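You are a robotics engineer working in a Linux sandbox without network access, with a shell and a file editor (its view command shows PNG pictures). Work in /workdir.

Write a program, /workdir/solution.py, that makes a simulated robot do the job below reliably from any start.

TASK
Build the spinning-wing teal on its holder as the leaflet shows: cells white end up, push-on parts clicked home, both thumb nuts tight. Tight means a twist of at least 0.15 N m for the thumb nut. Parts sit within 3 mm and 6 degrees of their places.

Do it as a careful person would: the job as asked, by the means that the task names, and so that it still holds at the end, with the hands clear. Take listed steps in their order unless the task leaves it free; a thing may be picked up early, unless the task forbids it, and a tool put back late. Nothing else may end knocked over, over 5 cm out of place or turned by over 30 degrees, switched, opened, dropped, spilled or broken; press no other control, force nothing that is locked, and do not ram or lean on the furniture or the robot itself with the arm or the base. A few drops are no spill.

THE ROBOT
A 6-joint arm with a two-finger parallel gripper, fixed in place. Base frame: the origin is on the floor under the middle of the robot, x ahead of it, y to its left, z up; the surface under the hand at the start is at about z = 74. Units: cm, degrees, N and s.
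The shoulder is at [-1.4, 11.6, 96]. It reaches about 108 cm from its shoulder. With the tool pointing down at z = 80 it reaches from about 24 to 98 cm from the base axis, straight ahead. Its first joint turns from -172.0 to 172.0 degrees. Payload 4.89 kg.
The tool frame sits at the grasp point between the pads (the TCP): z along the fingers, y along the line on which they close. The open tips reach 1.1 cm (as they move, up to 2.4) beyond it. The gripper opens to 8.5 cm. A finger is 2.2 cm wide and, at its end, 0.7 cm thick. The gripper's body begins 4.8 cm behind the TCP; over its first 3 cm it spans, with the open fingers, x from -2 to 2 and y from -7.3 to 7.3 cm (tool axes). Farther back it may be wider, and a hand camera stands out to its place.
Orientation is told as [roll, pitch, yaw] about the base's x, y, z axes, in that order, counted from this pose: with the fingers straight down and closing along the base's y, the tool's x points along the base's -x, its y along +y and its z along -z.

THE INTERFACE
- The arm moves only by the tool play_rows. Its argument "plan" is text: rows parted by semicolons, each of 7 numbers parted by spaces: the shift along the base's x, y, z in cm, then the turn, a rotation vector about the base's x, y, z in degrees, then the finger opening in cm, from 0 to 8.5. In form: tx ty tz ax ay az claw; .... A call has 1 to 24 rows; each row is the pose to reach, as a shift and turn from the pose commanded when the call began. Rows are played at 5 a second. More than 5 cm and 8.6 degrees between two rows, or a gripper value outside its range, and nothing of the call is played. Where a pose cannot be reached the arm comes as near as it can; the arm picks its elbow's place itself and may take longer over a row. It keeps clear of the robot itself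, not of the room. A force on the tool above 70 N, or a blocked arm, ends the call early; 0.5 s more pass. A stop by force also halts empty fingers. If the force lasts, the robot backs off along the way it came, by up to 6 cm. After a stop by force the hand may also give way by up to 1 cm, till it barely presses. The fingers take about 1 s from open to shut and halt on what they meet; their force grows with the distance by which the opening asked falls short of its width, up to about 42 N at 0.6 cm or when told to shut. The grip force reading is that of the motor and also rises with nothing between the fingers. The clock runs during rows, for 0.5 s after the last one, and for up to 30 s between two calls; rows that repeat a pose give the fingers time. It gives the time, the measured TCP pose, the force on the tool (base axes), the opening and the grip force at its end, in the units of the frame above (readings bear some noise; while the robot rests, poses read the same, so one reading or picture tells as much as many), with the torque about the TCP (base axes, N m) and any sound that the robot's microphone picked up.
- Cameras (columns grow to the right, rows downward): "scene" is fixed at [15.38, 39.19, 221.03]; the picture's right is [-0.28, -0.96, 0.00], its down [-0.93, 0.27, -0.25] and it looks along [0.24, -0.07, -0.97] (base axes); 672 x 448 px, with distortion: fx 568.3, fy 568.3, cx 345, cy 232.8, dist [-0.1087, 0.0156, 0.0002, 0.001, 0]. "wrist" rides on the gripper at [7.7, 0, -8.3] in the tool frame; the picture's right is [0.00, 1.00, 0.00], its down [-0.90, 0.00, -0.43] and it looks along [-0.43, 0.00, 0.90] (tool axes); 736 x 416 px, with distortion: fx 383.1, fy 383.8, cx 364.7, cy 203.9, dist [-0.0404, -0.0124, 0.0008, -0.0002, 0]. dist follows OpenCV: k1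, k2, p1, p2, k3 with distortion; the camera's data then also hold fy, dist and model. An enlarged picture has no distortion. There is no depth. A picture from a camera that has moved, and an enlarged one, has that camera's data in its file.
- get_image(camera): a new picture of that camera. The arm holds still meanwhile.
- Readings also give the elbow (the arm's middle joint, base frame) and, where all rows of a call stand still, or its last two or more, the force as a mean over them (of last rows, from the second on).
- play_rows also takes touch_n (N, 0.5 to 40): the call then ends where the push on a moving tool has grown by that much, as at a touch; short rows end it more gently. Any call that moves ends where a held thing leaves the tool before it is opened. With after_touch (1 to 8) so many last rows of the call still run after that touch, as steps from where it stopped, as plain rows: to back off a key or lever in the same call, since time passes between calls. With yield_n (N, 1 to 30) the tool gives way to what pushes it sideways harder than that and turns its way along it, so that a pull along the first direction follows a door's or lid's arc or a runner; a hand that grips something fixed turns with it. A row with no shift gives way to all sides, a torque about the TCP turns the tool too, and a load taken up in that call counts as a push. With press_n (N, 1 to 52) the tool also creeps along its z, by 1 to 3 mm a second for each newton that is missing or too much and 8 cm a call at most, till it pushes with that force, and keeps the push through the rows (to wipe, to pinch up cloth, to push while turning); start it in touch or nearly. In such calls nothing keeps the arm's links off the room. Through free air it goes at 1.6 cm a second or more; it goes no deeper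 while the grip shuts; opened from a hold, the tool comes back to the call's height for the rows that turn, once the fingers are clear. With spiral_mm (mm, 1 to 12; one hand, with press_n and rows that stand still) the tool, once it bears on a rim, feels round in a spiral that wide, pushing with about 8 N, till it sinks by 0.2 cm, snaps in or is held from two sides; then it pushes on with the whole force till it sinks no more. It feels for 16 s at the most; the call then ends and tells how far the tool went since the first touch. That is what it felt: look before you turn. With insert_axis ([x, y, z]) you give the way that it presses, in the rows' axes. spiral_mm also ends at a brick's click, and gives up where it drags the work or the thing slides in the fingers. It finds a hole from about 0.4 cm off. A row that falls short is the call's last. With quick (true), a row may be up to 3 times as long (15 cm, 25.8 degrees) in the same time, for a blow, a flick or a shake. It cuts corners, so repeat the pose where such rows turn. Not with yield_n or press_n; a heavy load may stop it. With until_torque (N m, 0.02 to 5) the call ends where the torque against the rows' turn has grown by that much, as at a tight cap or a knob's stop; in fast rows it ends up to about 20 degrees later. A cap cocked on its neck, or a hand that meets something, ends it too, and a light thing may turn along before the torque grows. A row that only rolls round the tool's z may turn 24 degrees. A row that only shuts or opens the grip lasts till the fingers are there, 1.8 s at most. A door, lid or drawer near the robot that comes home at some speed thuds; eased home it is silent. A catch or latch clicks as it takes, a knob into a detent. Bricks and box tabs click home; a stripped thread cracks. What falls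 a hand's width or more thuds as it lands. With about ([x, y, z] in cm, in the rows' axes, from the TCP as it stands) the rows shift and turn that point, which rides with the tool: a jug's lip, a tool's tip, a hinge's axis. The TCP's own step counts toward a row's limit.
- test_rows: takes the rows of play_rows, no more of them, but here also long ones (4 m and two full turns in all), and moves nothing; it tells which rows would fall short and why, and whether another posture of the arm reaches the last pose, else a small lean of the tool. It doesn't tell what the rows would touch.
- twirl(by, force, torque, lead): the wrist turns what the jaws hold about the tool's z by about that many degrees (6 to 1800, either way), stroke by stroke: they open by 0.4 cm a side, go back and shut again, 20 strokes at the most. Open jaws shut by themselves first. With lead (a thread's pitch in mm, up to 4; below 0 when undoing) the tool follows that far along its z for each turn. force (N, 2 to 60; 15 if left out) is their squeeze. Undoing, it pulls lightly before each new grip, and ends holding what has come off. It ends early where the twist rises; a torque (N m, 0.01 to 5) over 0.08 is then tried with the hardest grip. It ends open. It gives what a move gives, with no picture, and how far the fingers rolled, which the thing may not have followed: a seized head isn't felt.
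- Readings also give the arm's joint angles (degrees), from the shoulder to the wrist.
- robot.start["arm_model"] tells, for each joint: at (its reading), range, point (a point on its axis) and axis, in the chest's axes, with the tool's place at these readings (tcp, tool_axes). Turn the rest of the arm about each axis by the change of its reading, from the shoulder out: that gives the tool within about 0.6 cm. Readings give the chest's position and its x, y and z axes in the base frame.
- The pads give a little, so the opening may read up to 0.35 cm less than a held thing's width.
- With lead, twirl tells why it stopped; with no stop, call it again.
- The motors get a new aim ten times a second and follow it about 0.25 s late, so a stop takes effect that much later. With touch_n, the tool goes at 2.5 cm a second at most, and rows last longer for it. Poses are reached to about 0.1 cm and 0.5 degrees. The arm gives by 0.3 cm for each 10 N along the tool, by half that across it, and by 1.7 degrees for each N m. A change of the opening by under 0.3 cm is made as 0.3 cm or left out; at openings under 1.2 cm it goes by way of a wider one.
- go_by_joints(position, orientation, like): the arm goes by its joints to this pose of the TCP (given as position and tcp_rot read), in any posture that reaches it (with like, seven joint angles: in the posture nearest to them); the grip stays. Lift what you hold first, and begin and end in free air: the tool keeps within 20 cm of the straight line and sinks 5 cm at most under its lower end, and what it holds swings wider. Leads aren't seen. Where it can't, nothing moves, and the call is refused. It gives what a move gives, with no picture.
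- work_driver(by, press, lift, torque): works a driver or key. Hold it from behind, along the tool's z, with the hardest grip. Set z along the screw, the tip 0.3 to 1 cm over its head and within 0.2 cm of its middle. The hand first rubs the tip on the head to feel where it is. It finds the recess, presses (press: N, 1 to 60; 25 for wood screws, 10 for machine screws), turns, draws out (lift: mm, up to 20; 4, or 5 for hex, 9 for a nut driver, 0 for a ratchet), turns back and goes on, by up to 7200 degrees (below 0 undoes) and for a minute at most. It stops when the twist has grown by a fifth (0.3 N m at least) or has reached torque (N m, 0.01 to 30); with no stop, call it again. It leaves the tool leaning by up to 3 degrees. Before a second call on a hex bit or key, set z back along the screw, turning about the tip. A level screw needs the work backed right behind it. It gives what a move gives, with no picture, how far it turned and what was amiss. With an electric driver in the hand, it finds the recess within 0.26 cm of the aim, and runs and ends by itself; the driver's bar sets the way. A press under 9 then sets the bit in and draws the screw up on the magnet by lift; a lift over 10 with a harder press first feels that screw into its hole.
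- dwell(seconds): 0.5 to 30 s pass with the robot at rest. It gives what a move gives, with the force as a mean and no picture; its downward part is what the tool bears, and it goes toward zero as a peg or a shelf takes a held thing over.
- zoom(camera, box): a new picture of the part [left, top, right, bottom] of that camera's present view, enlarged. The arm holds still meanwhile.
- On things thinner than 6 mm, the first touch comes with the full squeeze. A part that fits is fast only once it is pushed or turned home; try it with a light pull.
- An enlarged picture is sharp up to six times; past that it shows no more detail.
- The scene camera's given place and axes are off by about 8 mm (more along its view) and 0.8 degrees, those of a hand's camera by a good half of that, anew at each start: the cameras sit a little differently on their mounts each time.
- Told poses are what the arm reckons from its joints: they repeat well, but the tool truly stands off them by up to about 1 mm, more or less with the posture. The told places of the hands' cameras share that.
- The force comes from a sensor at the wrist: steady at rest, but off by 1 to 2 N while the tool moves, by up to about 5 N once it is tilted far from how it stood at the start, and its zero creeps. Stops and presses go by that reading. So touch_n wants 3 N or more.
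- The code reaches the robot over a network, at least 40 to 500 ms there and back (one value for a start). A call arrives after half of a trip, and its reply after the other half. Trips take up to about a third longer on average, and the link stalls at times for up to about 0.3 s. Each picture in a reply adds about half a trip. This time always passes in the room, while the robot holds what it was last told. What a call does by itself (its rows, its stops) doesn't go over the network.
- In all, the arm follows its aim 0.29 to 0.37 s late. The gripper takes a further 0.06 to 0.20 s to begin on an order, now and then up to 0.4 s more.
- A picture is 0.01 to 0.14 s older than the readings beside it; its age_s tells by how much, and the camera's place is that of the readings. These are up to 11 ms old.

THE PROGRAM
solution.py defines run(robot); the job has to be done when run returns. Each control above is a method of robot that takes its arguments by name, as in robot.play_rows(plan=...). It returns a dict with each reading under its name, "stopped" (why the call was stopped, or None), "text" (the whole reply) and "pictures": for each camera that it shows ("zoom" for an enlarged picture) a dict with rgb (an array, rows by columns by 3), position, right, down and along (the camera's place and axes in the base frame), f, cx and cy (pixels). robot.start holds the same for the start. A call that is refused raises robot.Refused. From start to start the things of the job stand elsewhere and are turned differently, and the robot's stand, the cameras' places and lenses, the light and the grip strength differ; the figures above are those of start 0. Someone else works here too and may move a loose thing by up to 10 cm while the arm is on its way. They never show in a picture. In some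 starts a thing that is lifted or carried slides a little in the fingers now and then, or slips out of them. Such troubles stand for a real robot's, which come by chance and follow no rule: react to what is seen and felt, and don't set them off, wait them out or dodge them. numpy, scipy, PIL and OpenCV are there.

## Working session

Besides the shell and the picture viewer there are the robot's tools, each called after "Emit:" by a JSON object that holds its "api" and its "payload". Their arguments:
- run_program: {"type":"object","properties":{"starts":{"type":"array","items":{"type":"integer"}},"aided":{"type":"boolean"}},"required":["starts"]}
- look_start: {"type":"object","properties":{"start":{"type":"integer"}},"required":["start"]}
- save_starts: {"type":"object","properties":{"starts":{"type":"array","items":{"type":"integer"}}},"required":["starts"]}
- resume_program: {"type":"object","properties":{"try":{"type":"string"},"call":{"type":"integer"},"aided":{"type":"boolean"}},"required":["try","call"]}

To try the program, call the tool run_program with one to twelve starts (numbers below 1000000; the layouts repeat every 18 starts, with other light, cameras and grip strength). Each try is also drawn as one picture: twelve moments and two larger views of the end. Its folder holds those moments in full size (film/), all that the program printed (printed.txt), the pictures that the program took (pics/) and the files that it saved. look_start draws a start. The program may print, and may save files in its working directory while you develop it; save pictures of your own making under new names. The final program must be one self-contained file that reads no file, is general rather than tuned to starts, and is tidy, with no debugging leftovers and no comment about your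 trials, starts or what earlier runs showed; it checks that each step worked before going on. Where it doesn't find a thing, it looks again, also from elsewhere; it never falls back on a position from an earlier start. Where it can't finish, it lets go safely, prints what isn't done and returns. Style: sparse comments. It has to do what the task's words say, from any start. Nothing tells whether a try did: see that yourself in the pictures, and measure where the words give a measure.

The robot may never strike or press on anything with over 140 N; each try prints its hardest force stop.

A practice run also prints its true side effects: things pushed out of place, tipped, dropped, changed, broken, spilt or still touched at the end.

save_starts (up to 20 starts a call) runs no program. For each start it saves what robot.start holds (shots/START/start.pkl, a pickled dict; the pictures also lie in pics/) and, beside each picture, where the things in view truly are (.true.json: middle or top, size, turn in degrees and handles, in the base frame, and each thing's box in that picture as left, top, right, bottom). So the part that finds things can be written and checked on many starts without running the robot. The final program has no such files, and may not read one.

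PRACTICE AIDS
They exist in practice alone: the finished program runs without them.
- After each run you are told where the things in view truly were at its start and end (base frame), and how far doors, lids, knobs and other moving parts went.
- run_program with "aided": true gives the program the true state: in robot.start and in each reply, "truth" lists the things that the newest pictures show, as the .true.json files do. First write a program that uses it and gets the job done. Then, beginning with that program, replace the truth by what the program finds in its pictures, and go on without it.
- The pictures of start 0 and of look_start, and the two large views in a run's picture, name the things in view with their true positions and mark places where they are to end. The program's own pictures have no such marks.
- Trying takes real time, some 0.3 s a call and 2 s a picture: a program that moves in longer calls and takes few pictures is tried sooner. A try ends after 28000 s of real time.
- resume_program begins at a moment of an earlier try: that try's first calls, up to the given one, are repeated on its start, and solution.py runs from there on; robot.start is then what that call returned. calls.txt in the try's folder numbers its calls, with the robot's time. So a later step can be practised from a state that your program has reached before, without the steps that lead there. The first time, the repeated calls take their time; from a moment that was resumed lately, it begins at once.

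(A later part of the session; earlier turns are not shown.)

View /workdir/pics/m.png

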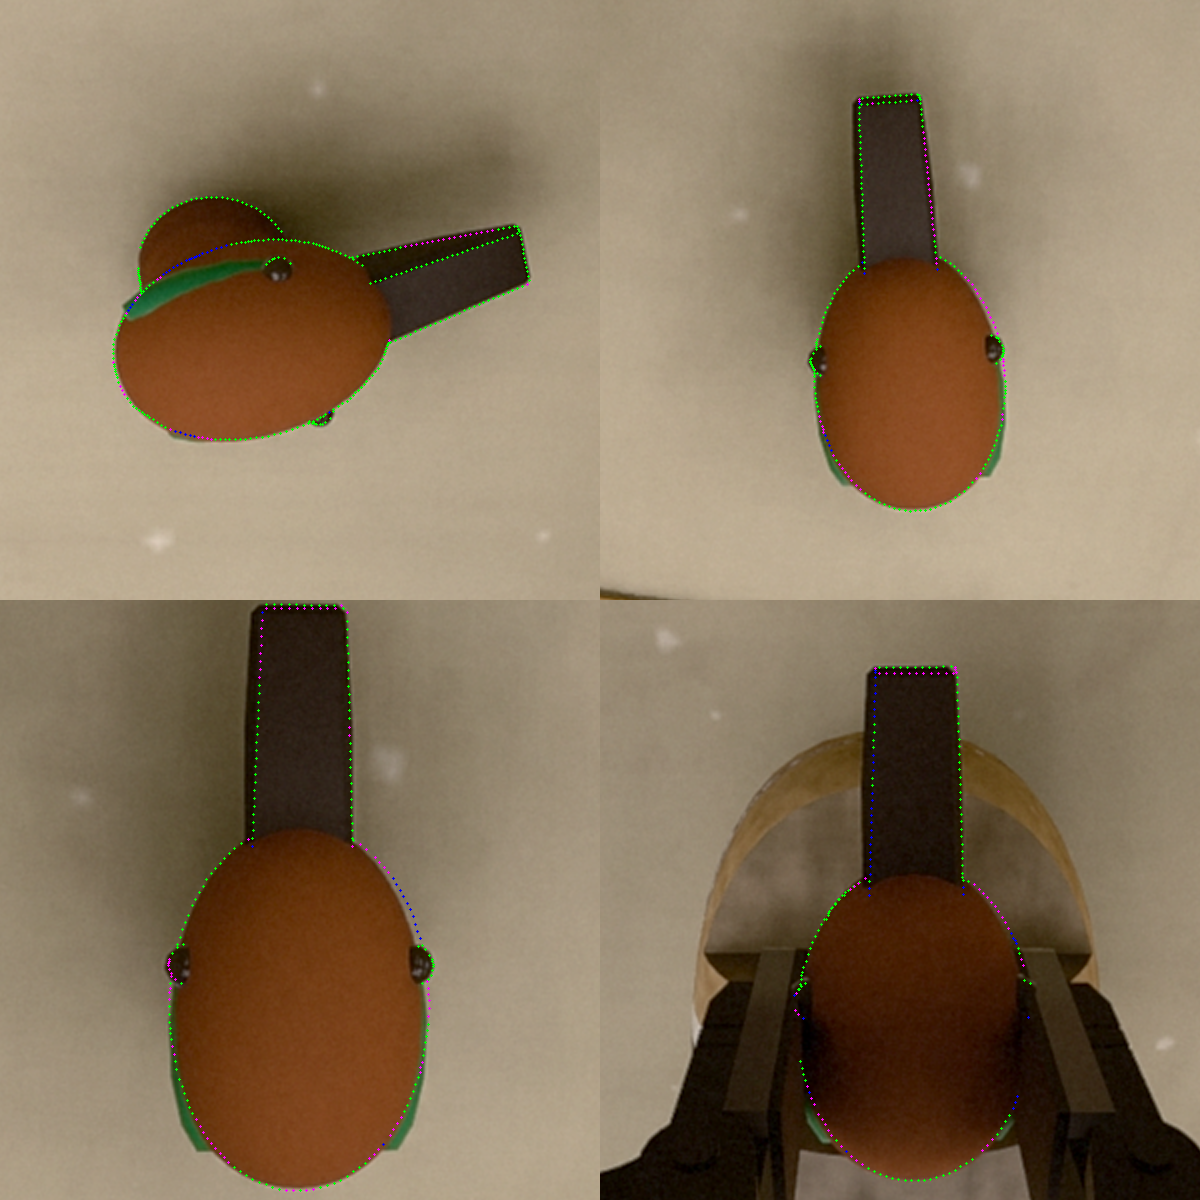

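```bash
cd /workdir; wc -l dev/*.py; cat dev/geo.py dev/parts.py
```

```text
   166 dev/arm.py
    27 dev/ba.py
   271 dev/bench.py
    34 dev/colours.py
     4 dev/common0.py
    37 dev/data.py
    58 dev/devlog.py
    18 dev/e1.py
    30 dev/e2.py
    30 dev/e3.py
    14 dev/e4.py
     9 dev/ed.py
    48 dev/explib.py
    16 dev/explib2.py
   285 dev/geo.py
   242 dev/job.py
    73 dev/kinds.py
    34 dev/l_belly.py
    22 dev/l_fing.py
    19 dev/l_holder.py
    19 dev/l_joint.py
    54 dev/l_small.py
    51 dev/l_small2.py
    84 dev/learn.py
    16 dev/mont.py
     5 dev/om.py
   152 dev/parts.py
    85 dev/plan.py
   239 dev/see.py
     5 dev/sv.py
    10 dev/t1.py
    24 dev/t2.py
    30 dev/t3.py
  2211 total
from collections import namedtuple
from functools import cached_property, lru_cache
from itertools import islice

import numpy as np
import cv2
from scipy.interpolate import CubicSpline
from scipy.spatial import ConvexHull
from scipy.spatial.transform import Rotation

UP = np.array([0.0, 0.0, 1.0])
TABLE = 74.0
Solid = namedtuple('Solid', 'planes points middle radius paint')


class Trouble(Exception):
    """A step did not work out."""


class Slipped(Trouble):
    """What the fingers held has left them."""


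def unit(v):
    v = np.asarray(v, float)
    return v / np.maximum(np.linalg.norm(v, axis=-1, keepdims=True), 1e-12)


def shift(x=0.0, y=0.0, z=0.0):
    T = np.eye(4)
    T[:3, 3] = x, y, z
    return T


def turn(axis, deg):
    T = np.eye(4)
    axis = np.eye(3)['xyz'.index(axis)] if isinstance(axis, str) else unit(axis)
    T[:3, :3] = Rotation.from_rotvec(axis * deg, degrees=True).as_matrix()
    return T


def twist(v):
    T = shift(*v[:3])
    T[:3, :3] = Rotation.from_rotvec(v[3:]).as_matrix()
    return T


def inv(T):
    return np.linalg.inv(T)


def apply(T, P):
    return np.asarray(P, float) @ T[:3, :3].T + T[:3, 3]


def rotvec(T):
    return Rotation.from_matrix(T[:3, :3]).as_rotvec(degrees=True)


def heading(v):
    return np.degrees(np.arctan2(v[1], v[0]))


def wrap(deg):
    return (deg + 180.0) % 360.0 - 180.0


def ring(x, y, z, r, n=20):
    a = 2 * np.pi * np.arange(n) / n
    return np.column_stack([x + r * np.cos(a), y + r * np.sin(a), np.full(n, float(z))])


def rect(x0, x1, y0, y1, z):
    return np.array([(x0, y0, z), (x1, y0, z), (x1, y1, z), (x0, y1, z)], float)


def mirrored(half, z):
    """A closed outline from its half on the +y side."""
    pts = list(half) + [(x, -y) for x, y in reversed(half) if y != 0]
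    return np.array([(x, y, z) for x, y in pts], float)


def box(x0, x1, y0, y1, z0, z1, c=0.0):
    if c == 0:
        return np.vstack([rect(x0, x1, y0, y1, z0), rect(x0, x1, y0, y1, z1)])
    return np.vstack([box(x0, x1, y0 + c, y1 - c, z0 + c, z1 - c), box(x0 + c, x1 - c, y0, y1, z0 + c, z1 - c),
                      box(x0 + c, x1 - c, y0 + c, y1 - c, z0, z1)])


def lathe(x, y, *profile):
    """A round solid from (z, radius) pairs."""
    return np.vstack([ring(x, y, z, r) for z, r in profile])


class Shape:
    """A part as convex solids, with the edges and colours that it shows."""

    def __init__(self):
        self.vertices, self.edges, self.solids, self.patches = np.zeros((0, 3)), [], [], []
        self.samples = {}

    def solid(self, pts, paint=None, edges=True, crease=35.0, floor=-np.inf):
        hull = ConvexHull(pts)
        planes, middle = hull.equations, (pts.min(0) + pts.max(0)) / 2
        self.solids.append(Solid(np.unique(planes.round(6), axis=0), pts, middle,
                                 np.linalg.norm(pts - middle, axis=1).max(), paint))
        base, self.vertices = len(self.vertices), np.vstack([self.vertices, pts])
        for f, others in enumerate(hull.neighbors if edges else []):
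            for k, g in enumerate(others):
                bend = planes[f, :3] @ planes[g, :3]
                i, j = np.delete(hull.simplices[f], k)
                if f < g and bend < 0.9999 and max(pts[i, 2], pts[j, 2]) > floor:
                    self.edges.append((base + i, base + j, *planes[f, :3], *planes[g, :3],
                                       bend > np.cos(np.radians(crease))))
        return self

    def line(self, pts, normal=UP, closed=True):
        base, self.vertices = len(self.vertices), np.vstack([self.vertices, pts])
        for i in range(len(pts) - (not closed)):
            self.edges.append((base + i, base + (i + 1) % len(pts), *normal, *normal, False))
        return self

    def patch(self, pts, paint, normal=UP):
        self.patches.append((pts, paint, np.array(normal)))
        return self

    @cached_property
    def middle(self):
        return (self.vertices.min(0) + self.vertices.max(0)) / 2

    @cached_property
    def paints(self):
        return sorted({s.paint for s in self.solids if s.paint} | {p[1] for p in self.patches if p[1]})

    @cached_property
    def skin(self):
        """Points along all edges of the solids."""
        out = []
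        for solid in self.solids:
            faces = ConvexHull(solid.points).simplices
            out.append(solid.points)
            for a, b in solid.points[np.unique(np.sort(np.vstack([faces[:, :2], faces[:, 1:], faces[:, ::2]])), axis=0)]:
                out.append(np.linspace(a, b, int(np.linalg.norm(b - a) / max(0.35, solid.radius / 8)) + 2)[1:-1])
        P = np.vstack(out)
        return P[np.unique((P / 0.25).round(), axis=0, return_index=True)[1]]

    @cached_property
    def radius(self):
        return np.linalg.norm(self.vertices - self.middle, axis=1).max()

    def within(self, P, margin):
        P = P[np.linalg.norm(P - self.middle, axis=1) < self.radius + margin]
        for planes, _, middle, radius, _ in self.solids if len(P) else ():
            near = P[np.linalg.norm(P - middle, axis=1) < radius + margin]
            if ((near @ planes[:, :3].T + planes[:, 3]).max(1) < margin).any():
                return True
        return False

    def sampled(self, step):
        if step not in self.samples:
            E = np.array(self.edges, float)
            ends = E[:, :2].astype(int)
            length = np.linalg.norm(self.vertices[ends[:, 1]] - self.vertices[ends[:, 0]], axis=1)
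            count = np.maximum(1, np.round(length / step)).astype(int)
            e = np.repeat(np.arange(len(E)), count)
            t = np.concatenate([(np.arange(n) + 0.5) / n for n in count])
            self.samples[step] = (ends[e], t[:, None], E[e, 2:5], E[e, 5:8], E[e, 8] > 0,
                                  np.minimum(1.0, length / count / step)[e])
        return self.samples[step]

    def hides(self, eye, P, margin=-0.02):
        hidden = np.zeros(len(P), bool)
        sight = unit(P - eye)
        for planes, _, middle, radius, _ in self.solids:
            k = np.flatnonzero(np.linalg.norm(np.cross(sight, middle - eye), axis=1) < radius + abs(margin))
            a = P[k] @ planes[:, :3].T + planes[:, 3] - margin
            b = planes[:, :3] @ eye + planes[:, 3] - margin
            with np.errstate(divide='ignore', invalid='ignore'):
                s = a / (a - b)
            enter = np.where((a > 0) & (b <= 0), s, 0).max(1)
            leave = np.where((a <= 0) & (b > 0), s, 1).min(1)
            hidden[k] |= (enter < leave) & ~((a > 0) & (b > 0)).any(1)
        return hidden

    def visible(self, eye, step):
        """Points, directions and weights of the edges that show from eye, with their sample numbers."""
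        ends, t, n1, n2, smooth, weight = self.sampled(step)
        a, b = self.vertices[ends[:, 0]], self.vertices[ends[:, 1]]
        P = a + t * (b - a)
        sight = unit(eye - P)
        f1, f2 = (sight * n1).sum(1), (sight * n2).sum(1)
        k = np.flatnonzero(np.where(smooth, f1 * f2 < 0, np.maximum(f1, f2) > 0.1))
        k = k[~self.hides(eye, P[k])]
        return P[k], unit(b - a)[k], weight[k], k


def collides(shape, pose, others, margin):
    """Whether the shape comes within margin of any of the other shapes, given with their poses."""
    for other, at in others:
        T = inv(at) @ pose
        if np.linalg.norm(apply(T, shape.middle) - other.middle) < shape.radius + other.radius + margin:
            if other.within(apply(T, shape.skin), margin) or shape.within(apply(inv(T), other.skin), margin):
                return True
    return False


def lowest(shape, pose):
    return (shape.vertices @ pose[2, :3]).min() + pose[2, 3]


class View:
    """A picture without distortion, with the pose of the tool that carried the camera."""

    def __init__(self, pic, tool, mount, blockers=()):
        self.rgb, self.f, self.centre = pic['rgb'], pic['f'], np.array([pic['cx'], pic['cy']])
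        self.tool, self.mount, self.blockers = tool, mount, list(blockers)
        self.size = np.array(self.rgb.shape[1::-1])
        self.tone = cv2.GaussianBlur(np.sqrt(self.rgb.astype(np.float32) / 255 + 0.02), (0, 0), 0.9)

    @property
    def camera(self):
        return self.tool @ self.mount

    def project(self, P):
        Q = apply(inv(self.camera), P)
        return self.f * Q[..., :2] / np.maximum(Q[..., 2:], 0.5) + self.centre

    def on_plane(self, uv, z):
        uv = np.asarray(uv, float)
        C = self.camera
        ray = np.concatenate([(uv - self.centre) / self.f, np.ones(uv.shape[:-1] + (1,))], -1) @ C[:3, :3].T
        return C[:3, 3] + ray * (z - C[2, 3]) / np.minimum(ray[..., 2:], -1e-3)

    def at(self, image, P):
        """The image's values where these points show, and 0 for those out of view."""
        uv = np.clip(np.rint(self.project(P)), -1, self.size).astype(int) + 1
        return np.pad(image, 1)[uv[..., 1], uv[..., 0]]

    def grain(self, blur):
        """Each pixel's edge direction as a complex number of twice its angle and of size 0 to 1."""
        slope = cv2.Sobel(self.tone, -1, 1, 0) + 1j * cv2.Sobel(self.tone, -1, 0, 1)
        square = (slope ** 2).sum(2)
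        x, y, size = (cv2.GaussianBlur(k, (0, 0), max(blur, 0.5)) for k in (square.real, square.imag, abs(square)))
        return (x + 1j * y) / (size + 0.02 / max(blur, 1))

    def outline(self, shape, pose, step):
        """The shape's edge points in view: own frame, pixel, normal in the picture, weight, pixels per cm."""
        eye = self.camera[:3, 3]
        P, D, w, k = shape.visible(apply(inv(pose), eye), step)
        W = apply(pose, P)
        uv = self.project(W)
        scale = self.f / np.linalg.norm(W - eye, axis=1)
        d = (self.project(apply(pose, P + 0.01 * D)) - uv) * 100
        ok = ((uv > 5) & (uv < self.size - 6)).all(1) & (np.linalg.norm(d, axis=1) > 0.25 * scale)
        for other, at in self.blockers:
            if other is not shape:
                ok[ok] = ~other.hides(apply(inv(at), eye), apply(inv(at), W[ok]), 0.05)
        return P[ok], uv[ok], unit(d[ok])[:, ::-1] * [1, -1], w[ok], scale[ok], k[ok]

    def edges_near(self, uv, normal, reach):
        """For each point, the offset along its normal (pixels) and the strength of the likeliest edge."""
        n = int(np.ceil(reach)) + 2
        offs = np.arange(-n, n + 1, dtype=float)
        along = normal[:, ::-1] * [1, -1]
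        profile = 0
        for side in (-2, 0, 2):
            xy = ((uv + side * along)[:, None] + offs[:, None] * normal[:, None]).astype(np.float32)
            profile = profile + cv2.remap(self.tone, xy[..., 0], xy[..., 1], cv2.INTER_LINEAR,
                                          borderMode=cv2.BORDER_REPLICATE) / 3
        g = np.linalg.norm(profile[:, 2:] - profile[:, :-2], axis=2)
        mid, offs = g[:, 1:-1], offs[2:-2]
        peak = (mid >= g[:, :-2]) & (mid >= g[:, 2:])
        best = (peak * np.minimum(mid, 0.15) * np.exp(-(offs / reach) ** 2)).argmax(1)
        i = np.arange(len(uv))
        lo, top, hi = g[i, best], g[i, best + 1], g[i, best + 2]
        sub = np.clip(0.5 * (hi - lo) / np.maximum(2 * top - lo - hi, 1e-6), -0.5, 0.5)
        return offs[best] + sub, top * peak[i, best]


def hull_line(radii, z, x0=0.0, stretch=2.4, n=64):
    """A smooth symmetric outline from radii at even angles, nose to tail."""
    a = np.linspace(0, np.pi, len(radii))
    t = np.linspace(-np.pi, np.pi, n, endpoint=False)
    r = CubicSpline(a, radii, bc_type='clamped')(abs(t))
    return np.column_stack([x0 + stretch * r * np.cos(t), r * np.sin(t), np.full(n, float(z))])
from geo import *

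HULL = (5.53, 5.76, 6.09, 5.93, 5.516, 5.5, 5.678, 5.79, 5.715)


def holder_shape():
    s = Shape().solid(box(-7.5, 7.5, -4, 4, 0, 0.35), 'olive', floor=0.2)
    s.solid(box(-4.46, 5.38, -2.11, 2.11, 3.42, 4), 'olive')
    s.solid(box(0.8, 3.2, -1.2, 1.2, 0.4, 3.4), edges=False)
    for x, y, z in rect(-6.495, 6.495, -3, 3, 0.55):
        s.line(ring(x, y, z, 0.41))
    s.solid(np.vstack([box(1.2, 2.8, -0.8, 0.8, 4, 4.67), rect(1.372, 2.628, -0.628, 0.628, 4.96)]), crease=25, floor=4.1)
    return s.line(ring(-3, 0, 4.9, 0.255)).patch(rect(1.3, 2.7, -0.7, 0.7, 4.96), 'pale')


def belly_shape():
    s, rim = Shape(), hull_line(HULL, 3.98)
    for a, b in ((2, 16), (18, 47), (49, 63)):
        s.line(rim[a:b], closed=False)
    for g in (1, -1):
        for line in ([(5.38, 0), (5.38, 1.79), (3.59, 3.585), (2.24, 3.585), (2.24, 5.4)],
                     [(-8.59, 0), (-8.59, 1.79), (-6.8, 3.585), (0.55, 3.585), (0.55, 5.4)],
                     [(-9.02, 0), (-9.02, 1.36), (-13.1, 1.36)]):
            s.line(np.array([(x, g * y, 3.98) for x, y in line]), closed=False)
        for wall in ([(-9, 1.3), (-6.8, 3.6), (0.5, 3.6), (0.5, 5.5), (-9, 4.3)],
                     [(2.25, 3.6), (3.6, 3.6), (7, 0.2), (7, 5.2), (2.25, 5.5)],
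                     [(-9, 1.4), (-9, 4.3), (-13.2, 1.4)]):
            s.solid(np.array([(x, g * y, z) for x, y in wall for z in (0.5, 3.98)]), edges=False)
        s.solid(lathe(-5.9, g * 2.5, (1.4, 0.3), (5.3, 0.3), (5.6, 0.155)), crease=50, floor=2)
    s.solid(box(5.4, 12.5, -3.5, 3.5, 0.5, 3.98), edges=False).solid(box(-9, -8.6, -2, 2, 0.5, 3.98), edges=False)
    s.solid(np.vstack([hull_line(HULL, 1.38, n=24) * [0.85, 0.85, 1], hull_line(HULL, 0, n=24) * [0.5, 0.5, 1]]), edges=False)
    for x, foot, top in ((6.6, 4, 8.87), (-10, 3.05, 7.69)):
        s.solid(lathe(x, 0, (foot, 0.27), (top - 0.15, 0.27), (top, 0.195)), crease=30, floor=foot + 0.1)
    for x0, x1, y, z in ((-0.23, 4.57, 1.49, 2.25), (-2.77, -1.39, 1.53, 2.2)):
        s.line(rect(x0, x1, -y, y, z)).line(rect(x0 - 0.26, x1 + 0.26, -y - 0.26, y + 0.26, z))
    for x in (-4.8, -7):
        s.line(ring(x, 0, 2.98, 0.886)).line(ring(x, 0, 2.98, 1.1))
    cavity = mirrored([(5.38, 1.79), (3.59, 3.585), (-6.8, 3.585), (-8.59, 1.79)], 3.98)
    return s.patch(rim, 'pale').patch(cavity, 'dark').patch(rect(-13.2, -9, -1.36, 1.36, 3.98), None)


def back_shape():
    rim = hull_line(HULL, 0)[:31:-1]
    height = CubicSpline([-13.7, -12, -9, -5, 0, 5, 9, 12, 13.3], [0.8, 2.83, 4.18, 4.81, 4.96, 4.77, 4.05, 2.69, 1.02])

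    def arc(x, top):
        h = float(height(x))
        a = np.linspace(0, np.arcsin(min(1, top / h) ** 1.2), 9)
        y, z = np.interp(x, rim[:, 0], rim[:, 1]) * np.cos(a) ** (1 / 1.2), h * np.sin(a) ** (1 / 1.2)
        return np.column_stack([np.full(18, x), np.r_[y, -y[::-1]], np.r_[z, z[::-1]]])

    s = Shape()
    for xs, top in (((-13.5, -13, -12.3, -11.3, -10, -8.5), 2.4), ((-8.5, -7, -5, -2.5, 0, 2.5, 5), 9),
                    ((5, 6.8, 8.5), 3.59), ((8.5, 10, 11.3, 12.3, 12.9), 1.78)):
        s.solid(np.vstack([arc(x, top) for x in xs]), 'brown', crease=40)
    for x in (5.98, 6.8):
        band = arc(x, 3.59)
        s.line(band[:9], unit((0, 1, 0.6)), closed=False).line(band[9:], unit((0, -1, 0.6)), closed=False)
    s.line(ring(6.6, 0, 3.59, 0.35)).line(ring(-10, 0, 2.4, 0.35))
    s.solid(np.vstack([box(9.9, 10.88, -0.49, 0.49, 1.8, 3.02), rect(9.98, 10.8, -0.41, 0.41, 3.14)]), crease=25, floor=1.9)
    ends, middle = [(3.16, 0.84), (-5.11, 0.76)], [(2.4, 1.11), (-3.14, 1.11)]
    return s.solid(np.vstack([mirrored(ends + middle, 4.3), mirrored(ends, 4.62), mirrored(middle, 6.2)]),
                   'brown', crease=25, floor=4.4)


def motor_shape():
    s = Shape().solid(box(-1.49, 3.1, -1.39, 1.39, 0, 1.3), 'dark').solid(box(-1.4, 1.4, -1.4, 1.4, 1.3, 4.4, 0.2), 'red')
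    s.solid(lathe(2.25, 0, (1.3, 0.81), (3.86, 0.81), (3.98, 0.7)), floor=1.4).patch(ring(2.25, 0, 3.98, 0.7), 'pale')
    for g in (1, -1):
        axle = shift(0, 0, 2.61) @ turn('x', -90 * g)
        s.solid(apply(axle, lathe(0, 0, (1.4, 0.395), (4.31, 0.395))))
        s.solid(apply(axle, lathe(0, 0, (4.31, 0.686), (6.19, 0.686))), 'yellow')
        s.line(apply(axle, ring(0, 0, 6.19, 0.294)), (0, g, 0))
    return s


def receiver_shape():
    return Shape().solid(box(-0.6, 0.6, -1.4, 1.4, 0, 4.6, 0.07), 'orange')


def cell_shape():
    s = Shape().solid(lathe(0, 0, (0, 0.81), (2.42, 0.81)), 'blue').solid(lathe(0, 0, (2.42, 0.828), (3.28, 0.828)), 'white')
    return s.solid(lathe(0, 0, (3.28, 0.3), (3.43, 0.3)), 'white', floor=3.3)


def bridge_shape():
    half = [(1.8, 1.2), (0.7, 3.095), (-0.7, 3.095), (-1.8, 1.2)]
    s = Shape().solid(np.vstack([mirrored(half, 0), mirrored(half, 1.11)]), 'yellow', crease=20)
    for y in (2.5, -2.5):
        s.line(ring(0, y, 1.11, 0.336)).line(ring(0, y, 0, 0.336), -UP)
    return s


def tail_shape():
    half = [(0.9, 1.305), (-4.42, 1.305), (-5.41, 0.87), (-5.8, 0.3)]
    s = Shape().solid(np.vstack([mirrored(half, 0), mirrored(half, 0.9)]), 'dark')
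    return s.line(ring(0, 0, 0.9, 0.348)).line(ring(0, 0, 0, 0.348), -UP)


def nut_shape():
    s = Shape().solid(lathe(0, 0, (0.41, 1.21), (1.51, 1.21)), 'black').solid(lathe(0, 0, (0, 0.7), (0.41, 0.7)), 'black')
    return s.line(ring(0, 0, 1.51, 0.33)).line(ring(0, 0, 0, 0.33), -UP)


def head_shape():
    ball = lathe(0, 0, *[(np.sin(a), np.cos(a)) for a in np.radians(np.linspace(-82, 82, 14))])[:, [0, 2, 1]]
    s = Shape().solid(ball * [2.597, 1.75, 1.872] + [0.873, 0, 3.408], 'rust')
    s.solid(np.vstack([ring(0, 0, 0, 1.595, 24), ring(0.352, 0, 3, 1.451, 24)]), 'rust')
    s.solid(np.array([(x, g * y, z) for x, y, top in ((2.8, 0.656, 3.677), (6.03, 0.526, 2.648))
                      for g in (1, -1) for z in (2.33, top)]), 'dark')
    for g in (1, -1):
        s.solid(ball[::3] * 0.28 + [1.767, g * 1.43, 3.96], crease=60)
    return s.line(rect(-0.55, 0.55, -0.55, 0.55, 0), -UP)


def wing_shape():
    s = Shape().solid(box(-4, 0, -0.8, 0.8, -0.8, 0.7, 0.2), 'black')
    s.solid(apply(turn('y', 90), lathe(0, 0, (0, 0.255), (1.2, 0.255), (1.5, 0.12))))
    half = [(-2.62, 1.19), (-5.5, 3.4), (-11, 3.8), (-15.5, 2.39), (-17.17, 0)]
    s.solid(np.vstack([mirrored(half, 0.11), mirrored(half, -0.13)]), 'brown')
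    green = rect(-10.51, -6, -1.41, 1.41, 0.17)
    return s.line(green).patch(green, 'green')


def leaflet_shape():
    return Shape().solid(np.vstack([rect(0, 19.3, -21.5, 21.5, 0), rect(9.4, 9.9, -21.5, 21.5, 26.5)]))


def tip_reach(gap):
    """How far the finger tips stand beyond the TCP at this opening."""
    return np.sqrt(5.715 ** 2 - (gap / 2 - 0.6) ** 2) - 3.295


@lru_cache(maxsize=64)
def hand_shape(gap):
    s, tip, inner = Shape(), tip_reach(gap) + 0.04, gap / 2 + 0.012
    side = [(1.095, tip - 3.74)] + [(0.61 + 0.485 * np.cos(a), tip - 0.485 + 0.485 * np.sin(a))
                                    for a in np.linspace(0, np.pi / 2, 5)]
    for g in (1, -1):
        s.solid(np.array([(m * x, g * (inner + t), z) for x, z in side for m in (1, -1) for t in (0, 0.66)]))
        s.solid(box(-0.7, 0.7, g * (inner + 0.6), g * (inner + 1.55), tip - 4, tip - 0.7), edges=False)
        s.solid(np.vstack([rect(-1.4, 1.4, g * inner, g * (inner + 2), tip - 3.7),
                           rect(-1.4, 1.4, g * (inner + 2), g * (inner + 3.6), tip - 4.6),
                           rect(-2, 2, g * 0.6, g * 7.3, -7.5)]), edges=False)
    return s


def body_shape():
    """The gripper behind its fingers, the camera and the wrist."""
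    s = Shape().solid(box(-2, 2, -7.3, 7.3, -9.5, -4.8)).solid(lathe(0, 0, (-7.5, 3.9), (-15, 4.2), (-30, 5.5)))
    side = [(6.5, -8.8), (8.9, -7.6), (10, -10), (7.7, -11.2), (3, -15), (3, -13)]
    return s.solid(np.array([(x, y, z) for x, z in side for y in (-4.7, 4.7)]))
```

```bash
cd /workdir; cat dev/see.py dev/kinds.py
```

```text
from parts import *

# Ranges of lightness, red to green and blue to green, as log ratios to the table's own colour.
COLOURS = {
    'table': ((-0.5, 0.15), (-0.04, 0.04), (-0.09, 0.03)),
    'pale': ((-0.4, 0.8), (-0.16, 0.07), (0.06, 0.3)),
    'paper': ((-0.9, 0.4), (-0.06, 0.09), (0.045, 0.25)),
    'white': ((-0.2, 0.9), (-0.18, 0.06), (0.055, 0.36)),
    'blue': ((-2.4, -0.4), (-1.2, -0.12), (0.28, 1.2)),
    'black': ((-2.8, -0.75), (-0.1, 0.12), (-0.3, 0.26)),
    'dark': ((-2.8, -0.55), (-0.1, 0.18), (-0.45, 0.26)),
    'brown': ((-1.5, -0.35), (0.01, 0.17), (-0.3, 0.1)),
    'rust': ((-1.7, -0.55), (0.38, 0.8), (-0.95, -0.12)),
    'red': ((-1.1, -0.05), (0.6, 1.4), (-0.6, 0.2)),
    'orange': ((-0.9, 0.1), (0.3, 0.66), (-1.5, -0.18)),
    'yellow': ((-1.1, 0.2), (0.0, 0.26), (-1.8, -0.38)),
    'green': ((-0.8, 0.0), (-1.2, -0.33), (-0.35, 0.05)),
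    'olive': ((-1.9, -0.35), (-0.36, -0.09), (-0.6, 0.02)),
}
ROUGH, FINE = (0.7, 0.45, 0.3, 0.2, 0.12), (0.2, 0.12, 0.08, 0.05, 0.05)
Item = namedtuple('Item', 'shape pose slack carried', defaults=[False])


def first(pair):
    return pair[0]


def radians(slack):
    return np.r_[slack[:3], np.radians(slack[3:])]


def measure(view, shape, pose, reach):
    """Edge points, how far (cm) the picture's edges lie from them, the way that tells, and how clear they are."""
    step = np.clip(0.8 * reach, 0.1, 0.3) * (1.6 if np.ptp(shape.vertices, axis=0).max() > 12 else 1)
    P, uv, normal, weight, scale, _ = view.outline(shape, pose, step)
    if len(P) == 0:
        return P, weight, P, weight, weight, reach
    reach = max(reach, 1.8 / np.median(scale))
    offset, strength = view.edges_near(uv, normal, reach * np.median(scale))
    W, C = apply(pose, P), view.camera
    depth = (W - C[:3, 3]) @ C[:3, 2]
    way = np.column_stack([normal, -((uv - view.centre) * normal).sum(1) / view.f]) @ C[:3, :3].T
    return W, offset * depth / view.f, way, weight, np.clip((strength - 0.012) / 0.04, 0, 1), reach


def adjust(items, views, reaches, mount_slack=None):
    """Moves the items, and the camera's mount if it has slack, till their edges lie on those in the views.

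    A slack tells how far a pose may be off, in cm and degrees, in base axes or, for carried items, tool axes.
    Returns the poses, the share of each item's edges that was found, and the mount."""
    slack = np.concatenate([radians(i.slack) for i in items] + [radians(mount_slack or [1e-4] * 6)])
    pivots = [shift(*apply(i.pose, i.shape.middle)) for i in items]
    x, mount = np.zeros(len(slack)), views[0].mount
    poses, scores = [i.pose for i in items], []
    for reach in reaches:
        rows, scores = [], []
        for n, (item, pose) in enumerate(zip(items, poses)):
            found = total = 0.0
            for view in views:
                frame = view.tool if item.carried else np.eye(4)
                W, d, way, weight, clear, width = measure(view, item.shape, frame @ pose, reach)
                J, C = np.zeros((len(W), len(x))), view.camera
                a, b = way @ frame[:3, :3], way @ C[:3, :3]
                lever = apply(inv(frame), W) - apply(pose, item.shape.middle)
                J[:, 6 * n:6 * n + 6] = np.hstack([a, np.cross(lever, a)])
                J[:, -6:] = -np.hstack([b, np.cross(apply(inv(C), W), b)])
                trust = weight * clear * 25 / (25 + weight.sum()) / (width / 3) ** 2
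                rows.append((J, d, trust, np.full(len(d), width / 2.5)))
                found, total = found + weight @ (clear * (abs(d) < 0.6 * width)), total + weight.sum()
            scores.append(found / (total + 3))
        J, d, trust, width = (np.concatenate(c) for c in zip(*rows))
        step = np.zeros(len(x))
        for soft in (2.0, 1.4, 1.0, 1.0):
            w = trust / (1 + ((d - J @ step) / (soft * width)) ** 2) ** 2
            step = np.linalg.solve(J.T @ (w[:, None] * J) + np.diag(slack ** -2), J.T @ (w * d) - x / slack ** 2)
        x += step
        poses = [c @ twist(x[6 * n:6 * n + 6]) @ inv(c) @ i.pose for n, (i, c) in enumerate(zip(items, pivots))]
        for view in views if mount_slack else []:
            view.mount = mount @ twist(x[-6:])
    return poses, scores, views[0].mount


def fit(shape, pose, views, slack, reaches=FINE, carried=False):
    poses, scores, _ = adjust([Item(shape, pose, slack, carried)], views, reaches)
    return poses[0], scores[0]


def scan(shape, pose, view, spans, carried=False):
    """The pose, on a grid of these spans (cm, degrees) round the given one, that best meets the view's edges."""
    frame = view.tool if carried else np.eye(4)
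    P, uv, normal, weight, scale, _ = view.outline(shape, frame @ pose, 0.2)
    if len(P) < 10:
        return pose
    keep = np.random.default_rng(0).choice(len(P), 220, p=weight / weight.sum())
    middle = apply(pose, shape.middle)
    P, normal, spans = apply(pose, P[keep]) - middle, normal[keep] @ [1, 1j], radians(spans)
    sizes = spans * np.repeat([1, np.linalg.norm(P, axis=1).mean()], 3)
    grain = max(0.02, 0.8 / np.median(scale), (np.prod(2 * sizes[sizes > 0]) / 6000) ** (1 / (sizes > 0).sum()))
    grid = np.stack(np.meshgrid(*[np.linspace(-s, s, 2 * int(k / grain + 0.5) + 1) * (k > grain / 2)
                                  for s, k in zip(spans, sizes)]), -1).reshape(-1, 6)
    moved = P @ Rotation.from_rotvec(grid[:, 3:]).as_matrix().transpose(0, 2, 1) + grid[:, None, :3] + middle
    met = view.at(view.grain(0.35 * grain * np.median(scale)), apply(frame, moved)) @ np.conj(normal) ** 2
    return shift(*middle) @ twist(grid[met.real.argmax()]) @ shift(*-middle) @ pose


def fill(canvas, uv, value):
    corners = cv2.convexHull(np.round(np.clip(uv, -4000, 4000) * 8).astype(np.int32))
    cv2.fillConvexPoly(canvas, corners, value, shift=3)


class Colours:
    """Where each colour shows in a wide view, less what the hand and known things cover."""

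    def __init__(self, view, middle):
        self.view, self.free, self.maps = view, np.ones(view.rgb.shape[:2], np.float32), {}
        self.cover(*view.blockers[0], 5)
        x = np.log(cv2.GaussianBlur(view.rgb.astype(np.float32), (0, 0), 0.8) + 12)
        x = np.dstack([x.mean(2), x[..., 0] - x[..., 1], x[..., 2] - x[..., 1]])
        v, u = (k.ravel() for k in np.mgrid[2:view.size[1]:6, 2:view.size[0]:6])
        away = np.linalg.norm((view.on_plane(np.column_stack([u, v]), TABLE)[:, :2] - middle) / [1, 2.4], axis=1)
        away[self.free[v, u] == 0] = np.inf
        table = x[v, u][away <= max(19.0, np.percentile(away, 15))]
        table = table[table[:, 0] > np.median(table[:, 0]) - 0.2]
        self.logs = x - np.median(table, axis=0)

    def __getitem__(self, paint):
        if paint not in self.maps:
            low, high = np.array(COLOURS[paint], np.float32).T
            outside = np.maximum(low - self.logs, self.logs - high) / np.float32([0.15, 0.03, 0.03])
            self.maps[paint] = np.clip(1 - outside, 0, 1).prod(2) * self.free
        return self.maps[paint]

    def cover(self, shape, pose, margin=1):
        mask = np.zeros(self.free.shape, np.uint8)
        for solid in shape.solids:
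            fill(mask, self.view.project(apply(pose, solid.points)), 1)
        self.free[cv2.dilate(mask, np.ones((2 * margin + 1,) * 2, np.uint8)) > 0] = 0
        self.maps = {paint: shows * self.free for paint, shows in self.maps.items()}

    def scale(self, p):
        return self.view.f / np.linalg.norm(p - self.view.camera[:3, 3])

    def spots(self, paint, radius, count):
        """The pixels where a patch of this paint and about this radius stands out most."""
        r = radius * self.scale(self.view.on_plane(self.view.centre, TABLE))
        shows = self[paint]
        level = cv2.GaussianBlur(shows, (0, 0), 0.6 * r) - 0.8 * cv2.blur(shows, (int(4 * r),) * 2)
        v, u = np.nonzero((level == cv2.dilate(level, np.ones((int(2 * r) + 1,) * 2, np.uint8))) & (level > 0.12))
        return np.column_stack([u, v])[np.argsort(-level[v, u])[:count]]

    def match(self, shape, pose, reach):
        """Slides the shape's painted likeness over the view; the best score, and the pose that gives it."""
        view, eye = self.view, apply(inv(pose), self.view.camera[:3, 3])
        layers = [(s.points, s.paint) for s in sorted(shape.solids, key=lambda s: -np.linalg.norm(s.middle - eye))]
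        layers += [(pts, paint) for pts, paint, normal in shape.patches if (eye - pts[0]) @ normal > 0]
        layers = [(view.project(apply(pose, pts)), paint) for pts, paint in layers]
        painted = np.vstack([uv for uv, paint in layers if paint])
        middle = apply(pose, shape.middle)
        scale = self.scale(middle)
        rim, reach = int(0.5 * scale) + 2, int(reach * scale) + 1
        low, high = np.floor(painted.min(0)).astype(int) - rim, np.ceil(painted.max(0)).astype(int) + rim
        if (high - low).max() > 1200:
            return 0.0, pose
        names, labels = [None] + shape.paints, np.zeros((high - low)[::-1], np.uint8)
        for uv, paint in layers:
            fill(labels, uv - low, names.index(paint) + 1)
        around = (cv2.dilate(np.uint8(labels > 1), np.ones((2 * rim - 1,) * 2, np.uint8)) > 0) & (labels == 0)

        def mean(image, mask):
            window = cv2.warpAffine(image, np.float32([[1, 0, reach - low[0]], [0, 1, reach - low[1]]]),
                                    tuple(int(k) for k in high - low + 2 * reach), flags=cv2.INTER_NEAREST)
            return cv2.matchTemplate(window, np.float32(mask), cv2.TM_CCORR) / max(mask.sum(), 1)

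        areas = np.array([(labels == k + 2).sum() for k in range(len(shape.paints))])
        level = sum(w * mean(self[paint], labels == k + 2)
                    for k, (paint, w) in enumerate(zip(shape.paints, areas ** 0.5 / max(1, (areas ** 0.5).sum()))))
        level = level - 0.6 * mean(self[shape.paints[areas.argmax()]], around)
        _, score, _, at = cv2.minMaxLoc(level)
        return score, shift(*view.on_plane(view.project(middle) + at - reach, middle[2]) - middle) @ pose


def resting(shape, attitude, x=0.0, y=0.0):
    """The pose of the shape on the table, turned and lifted by attitude, with its middle over x, y."""
    middle, low = apply(attitude, shape.middle), (shape.vertices @ attitude[2, :3]).min()
    return shift(x - middle[0], y - middle[1], TABLE - low) @ attitude


def spun(shape, pose, yaw):
    about = shift(*apply(pose, shape.middle))
    return about @ turn('z', yaw) @ inv(about) @ pose


def candidates(kind, colours, rests):
    """Likely poses of this kind of part in one view, with their scores."""
    shape, out = kind.shape, []
    for paint, uv in [(paint, uv) for paint in kind.marks for uv in colours.spots(paint, kind.spot, 5)]:
        marks = [s.middle for s in shape.solids if s.paint == paint] + [p[0].mean(0) for p in shape.patches if p[1] == paint]
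        for rest in rests:
            tried = []
            for yaw in [0] if kind.round and abs(rest[2, 2]) > 0.9 else range(0, 360, 15):
                pose = resting(shape, turn('z', yaw) @ rest)
                mark = apply(pose, np.mean(marks, axis=0))
                pose = shift(*colours.view.on_plane(uv, mark[2]) - mark) @ pose
                tried.append(colours.match(shape, pose, 0.7 * kind.spot + 0.6))
            out.append(max(tried, key=first))
    return [t for t in out if t[0] > 0.3]


def search(kind, colours, rests, together=False):
    """A score from 0 to 1 for the best pose of this kind of part in one view or all together, and that pose."""
    shape, best = kind.shape, (0.0, None)
    found = sorted(((*t, c) for c in colours for t in candidates(kind, c, rests)), key=first, reverse=True)
    for rough, start, c in found[:4 + 2 * len(rests)]:
        for end in (0, 180) if rough > 0.8 * best[0] else ():
            score, pose = c.match(shape, spun(shape, start, end), 1.5)
            if score > 0.75 * rough:
                span = 0.3 * kind.spot + 0.3
                pose = scan(shape, pose, c.view, (span, span, 0, 0, 0, 14))
                judges = colours if together else [c]
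                pose, edges = fit(shape, pose, [j.view for j in judges], kind.slack, ROUGH[2 - together:])
                score = max(0.0, np.mean([j.match(shape, pose, 0.1)[0] for j in judges]))
                best = max(best, (score ** 0.35 * edges ** 0.65, pose), key=first)
    return best


def find_leaflet(colours, holder):
    """The pose of the leaflet's foot, where paper meets table somewhere behind the holder."""
    sheet = [(0.36 * z, y, z) for y in np.linspace(-20.5, 20.5, 22) for z in (0.3, 0.9)]
    sheet += [(0.36 * z, y, z) for y in (-20.5, 20.5) for z in range(2, 8)]
    beside = [(x, y, 0) for y in np.linspace(-20.5, 20.5, 22) for x in (-0.5, -1.1)]
    beside += [(0.36 * z, y, z) for y in (-23, 23) for z in range(2, 8)]
    grid = np.stack(np.meshgrid(np.arange(10, 32, 0.5), np.arange(-20, 20, 1.0), 0), -1).reshape(-1, 3) + holder[:3, 3]
    best = (0.0, None)
    for yaw in range(-16, 17, 2):
        P = apply(turn('z', yaw), sheet + beside) + grid[:, None]
        shows = sum(c.view.at(c['paper'] - 0.5 * c.free, P) for c in colours)
        level = np.clip(shows, -0.5, 0.5) @ np.repeat([1, -1], len(sheet)) / len(sheet)
        best = max(best, (level.max(), shift(*grid[level.argmax()]) @ turn('z', yaw)), key=first)
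    return best
from see import *

# A hold is a place to pinch a part: the point between the pads, the line on which they close,
# the width there, the room to leave on each side, and how far the tips may go past the point.
Hold = namedtuple('Hold', 'point across width room depths')
Grip = namedtuple('Grip', 'tool width room cost')
X, Y = np.eye(3)[:2]
UPRIGHT, OVER = shift(), turn('x', 180)
ON_X, ON_Y = [turn('y', 90), turn('y', -90)], [turn('x', 90), turn('x', -90)]
ON_BEAK = [turn('x', roll) @ turn('y', 26) for roll in (10, -10)]
FLAT, LEANING = (1.5, 1.5, 0.07, 0.3, 0.3, 20), (1.5, 1.5, 0.15, 4, 4, 20)
SNUG, LOOSE = (0.3, 0.05, 0.05, 1, 4, 1), (0.3, 0.15, 0.15, 4, 5, 4)


class Kind:
    """What is known of one kind of part.

    marks and spot: the colours that show it up, and their patches' radius. rests: the ways it can lie, of which
    the first `usual` are looked for first. alike: turns that leave it the same. lean: how far the tool may
    lean when it puts the part in. slack and play: how far off it may be on the table and in the fingers."""

    def __init__(self, name, shape, marks, spot, rests, holds=(), usual=1, alike=(), lean=0, slack=FLAT, play=SNUG):
        self.name, self.shape, self.marks, self.spot, self.rests, self.holds = name, shape, marks.split(), spot, rests, holds
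        self.usual, self.alike, self.lean, self.slack = rests[:usual], [UPRIGHT, *alike], lean, slack
        self.round, self.play = len(alike) > 4, np.array(play)

    def grip(self, hold, angle, flip, depth, side=0.0):
        """The tool's pose in the part's frame; at angle 0 it comes from above."""
        y = -np.array(hold.across) * flip
        z = apply(turn(hold.across, angle), -UP if abs(y[2]) < 0.5 else -X)
        tool = shift(*hold.point)
        tool[:3, :3] = np.column_stack([np.cross(y, z), y, z])
        cost = 8 * abs(side) + 12 * (hold.depths[0] - depth) + 25 * self.holds.index(hold)
        return Grip(tool @ shift(side, 0, depth - tip_reach(hold.width)), hold.width, hold.room, cost)

    @cached_property
    def grips(self):
        return [self.grip(hold, angle, flip, depth, side) for hold in self.holds for angle in range(0, 360, 9)
                for flip in (1, -1) for depth in hold.depths for side in (0, 0.6, -0.6)]

    @cached_property
    def final_grips(self):
        hold = self.holds[0]
        return [self.grip(hold, angle, flip, hold.depths[0] - 0.011 * abs(angle))
                for angle in range(-self.lean, self.lean + 1, 5) for flip in (1, -1)]


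ROUND = [turn('z', a) for a in range(15, 360, 15)]
HALF = [turn('z', 180)]
KINDS = {k.name: k for k in (
    Kind('holder', holder_shape(), 'olive', 4.0, [UPRIGHT]),
    Kind('wing', wing_shape(), 'green', 1.6, [shift(0, 0, 1.23), turn('y', -2.2)],
         [Hold((-1.4, 0, 0), (0, 1, 0), 1.6, 0.5, (0.55,))]),
    Kind('belly', belly_shape(), 'dark', 4.0, [UPRIGHT], [Hold((1.4, 0, 1.9), (0, 1, 0), 3.5, 0.25, (0.36,))], lean=20),
    Kind('back', back_shape(), 'brown', 5.0, [UPRIGHT], [Hold((-0.3, 0, 5.7), (0, 1, 0), 2.22, 0.7, (0.62,))], lean=30),
    Kind('motor', motor_shape(), 'red', 1.5, [UPRIGHT, *ON_X],
         [Hold((0, 0, 3.8), (0, 1, 0), 2.8, 0.6, (0.6, 0.35))], lean=10),
    Kind('head', head_shape(), 'rust', 2.0, [*ON_Y, UPRIGHT, *ON_BEAK],
         [Hold((0.87, 0, 3.4), (0, 1, 0), 3.35, 0.7, (0.9,)), Hold((2.15, 0, 2.9), (1, 0, 0), 7.75, 0.37, (1.0, 0.6))],
         usual=2, slack=LEANING, play=LOOSE),
    Kind('receiver', receiver_shape(), 'orange', 1.6, [ON_X[0], UPRIGHT, ON_Y[0]],
         [Hold((0, 0, 3.6), (0, 1, 0), 2.8, 0.6, (0.9, 0.45, 0.25)), Hold((0, 0, 3.4), (1, 0, 0), 1.2, 0.6, (0.9, 0.45))],
         alike=[*HALF, *(shift(0, 0, 4.6) @ turn(axis, 180) for axis in 'xy')]),
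    Kind('bridge', bridge_shape(), 'yellow', 2.0, [UPRIGHT, OVER, *ON_X],
         [Hold((0, 0, 0.6), (0, 1, 0), 6.19, 0.5, (0.42, 0.25))], alike=HALF),
    Kind('cell', cell_shape(), 'white blue', 0.9, [UPRIGHT, ON_X[0], OVER],
         [Hold((0, 0, 2.85), (0, 1, 0), 1.65, 0.5, (0.6, 0.35)), Hold((0, 0, 1.7), (0, 1, 0), 1.62, 0.5, (0.9, 0.45))],
         alike=ROUND),
    Kind('tail', tail_shape(), 'dark', 1.8, [UPRIGHT, OVER, *ON_Y],
         [Hold((-2.2, 0, 0.55), (0, 1, 0), 2.61, 0.5, (0.25,))]),
    Kind('nut', nut_shape(), 'black', 1.3, [UPRIGHT, OVER, ON_X[0]],
         [Hold((0, 0, 0.96), (0, 1, 0), 2.4, 0.5, (0.5, 0.3))], alike=ROUND),
)}
```

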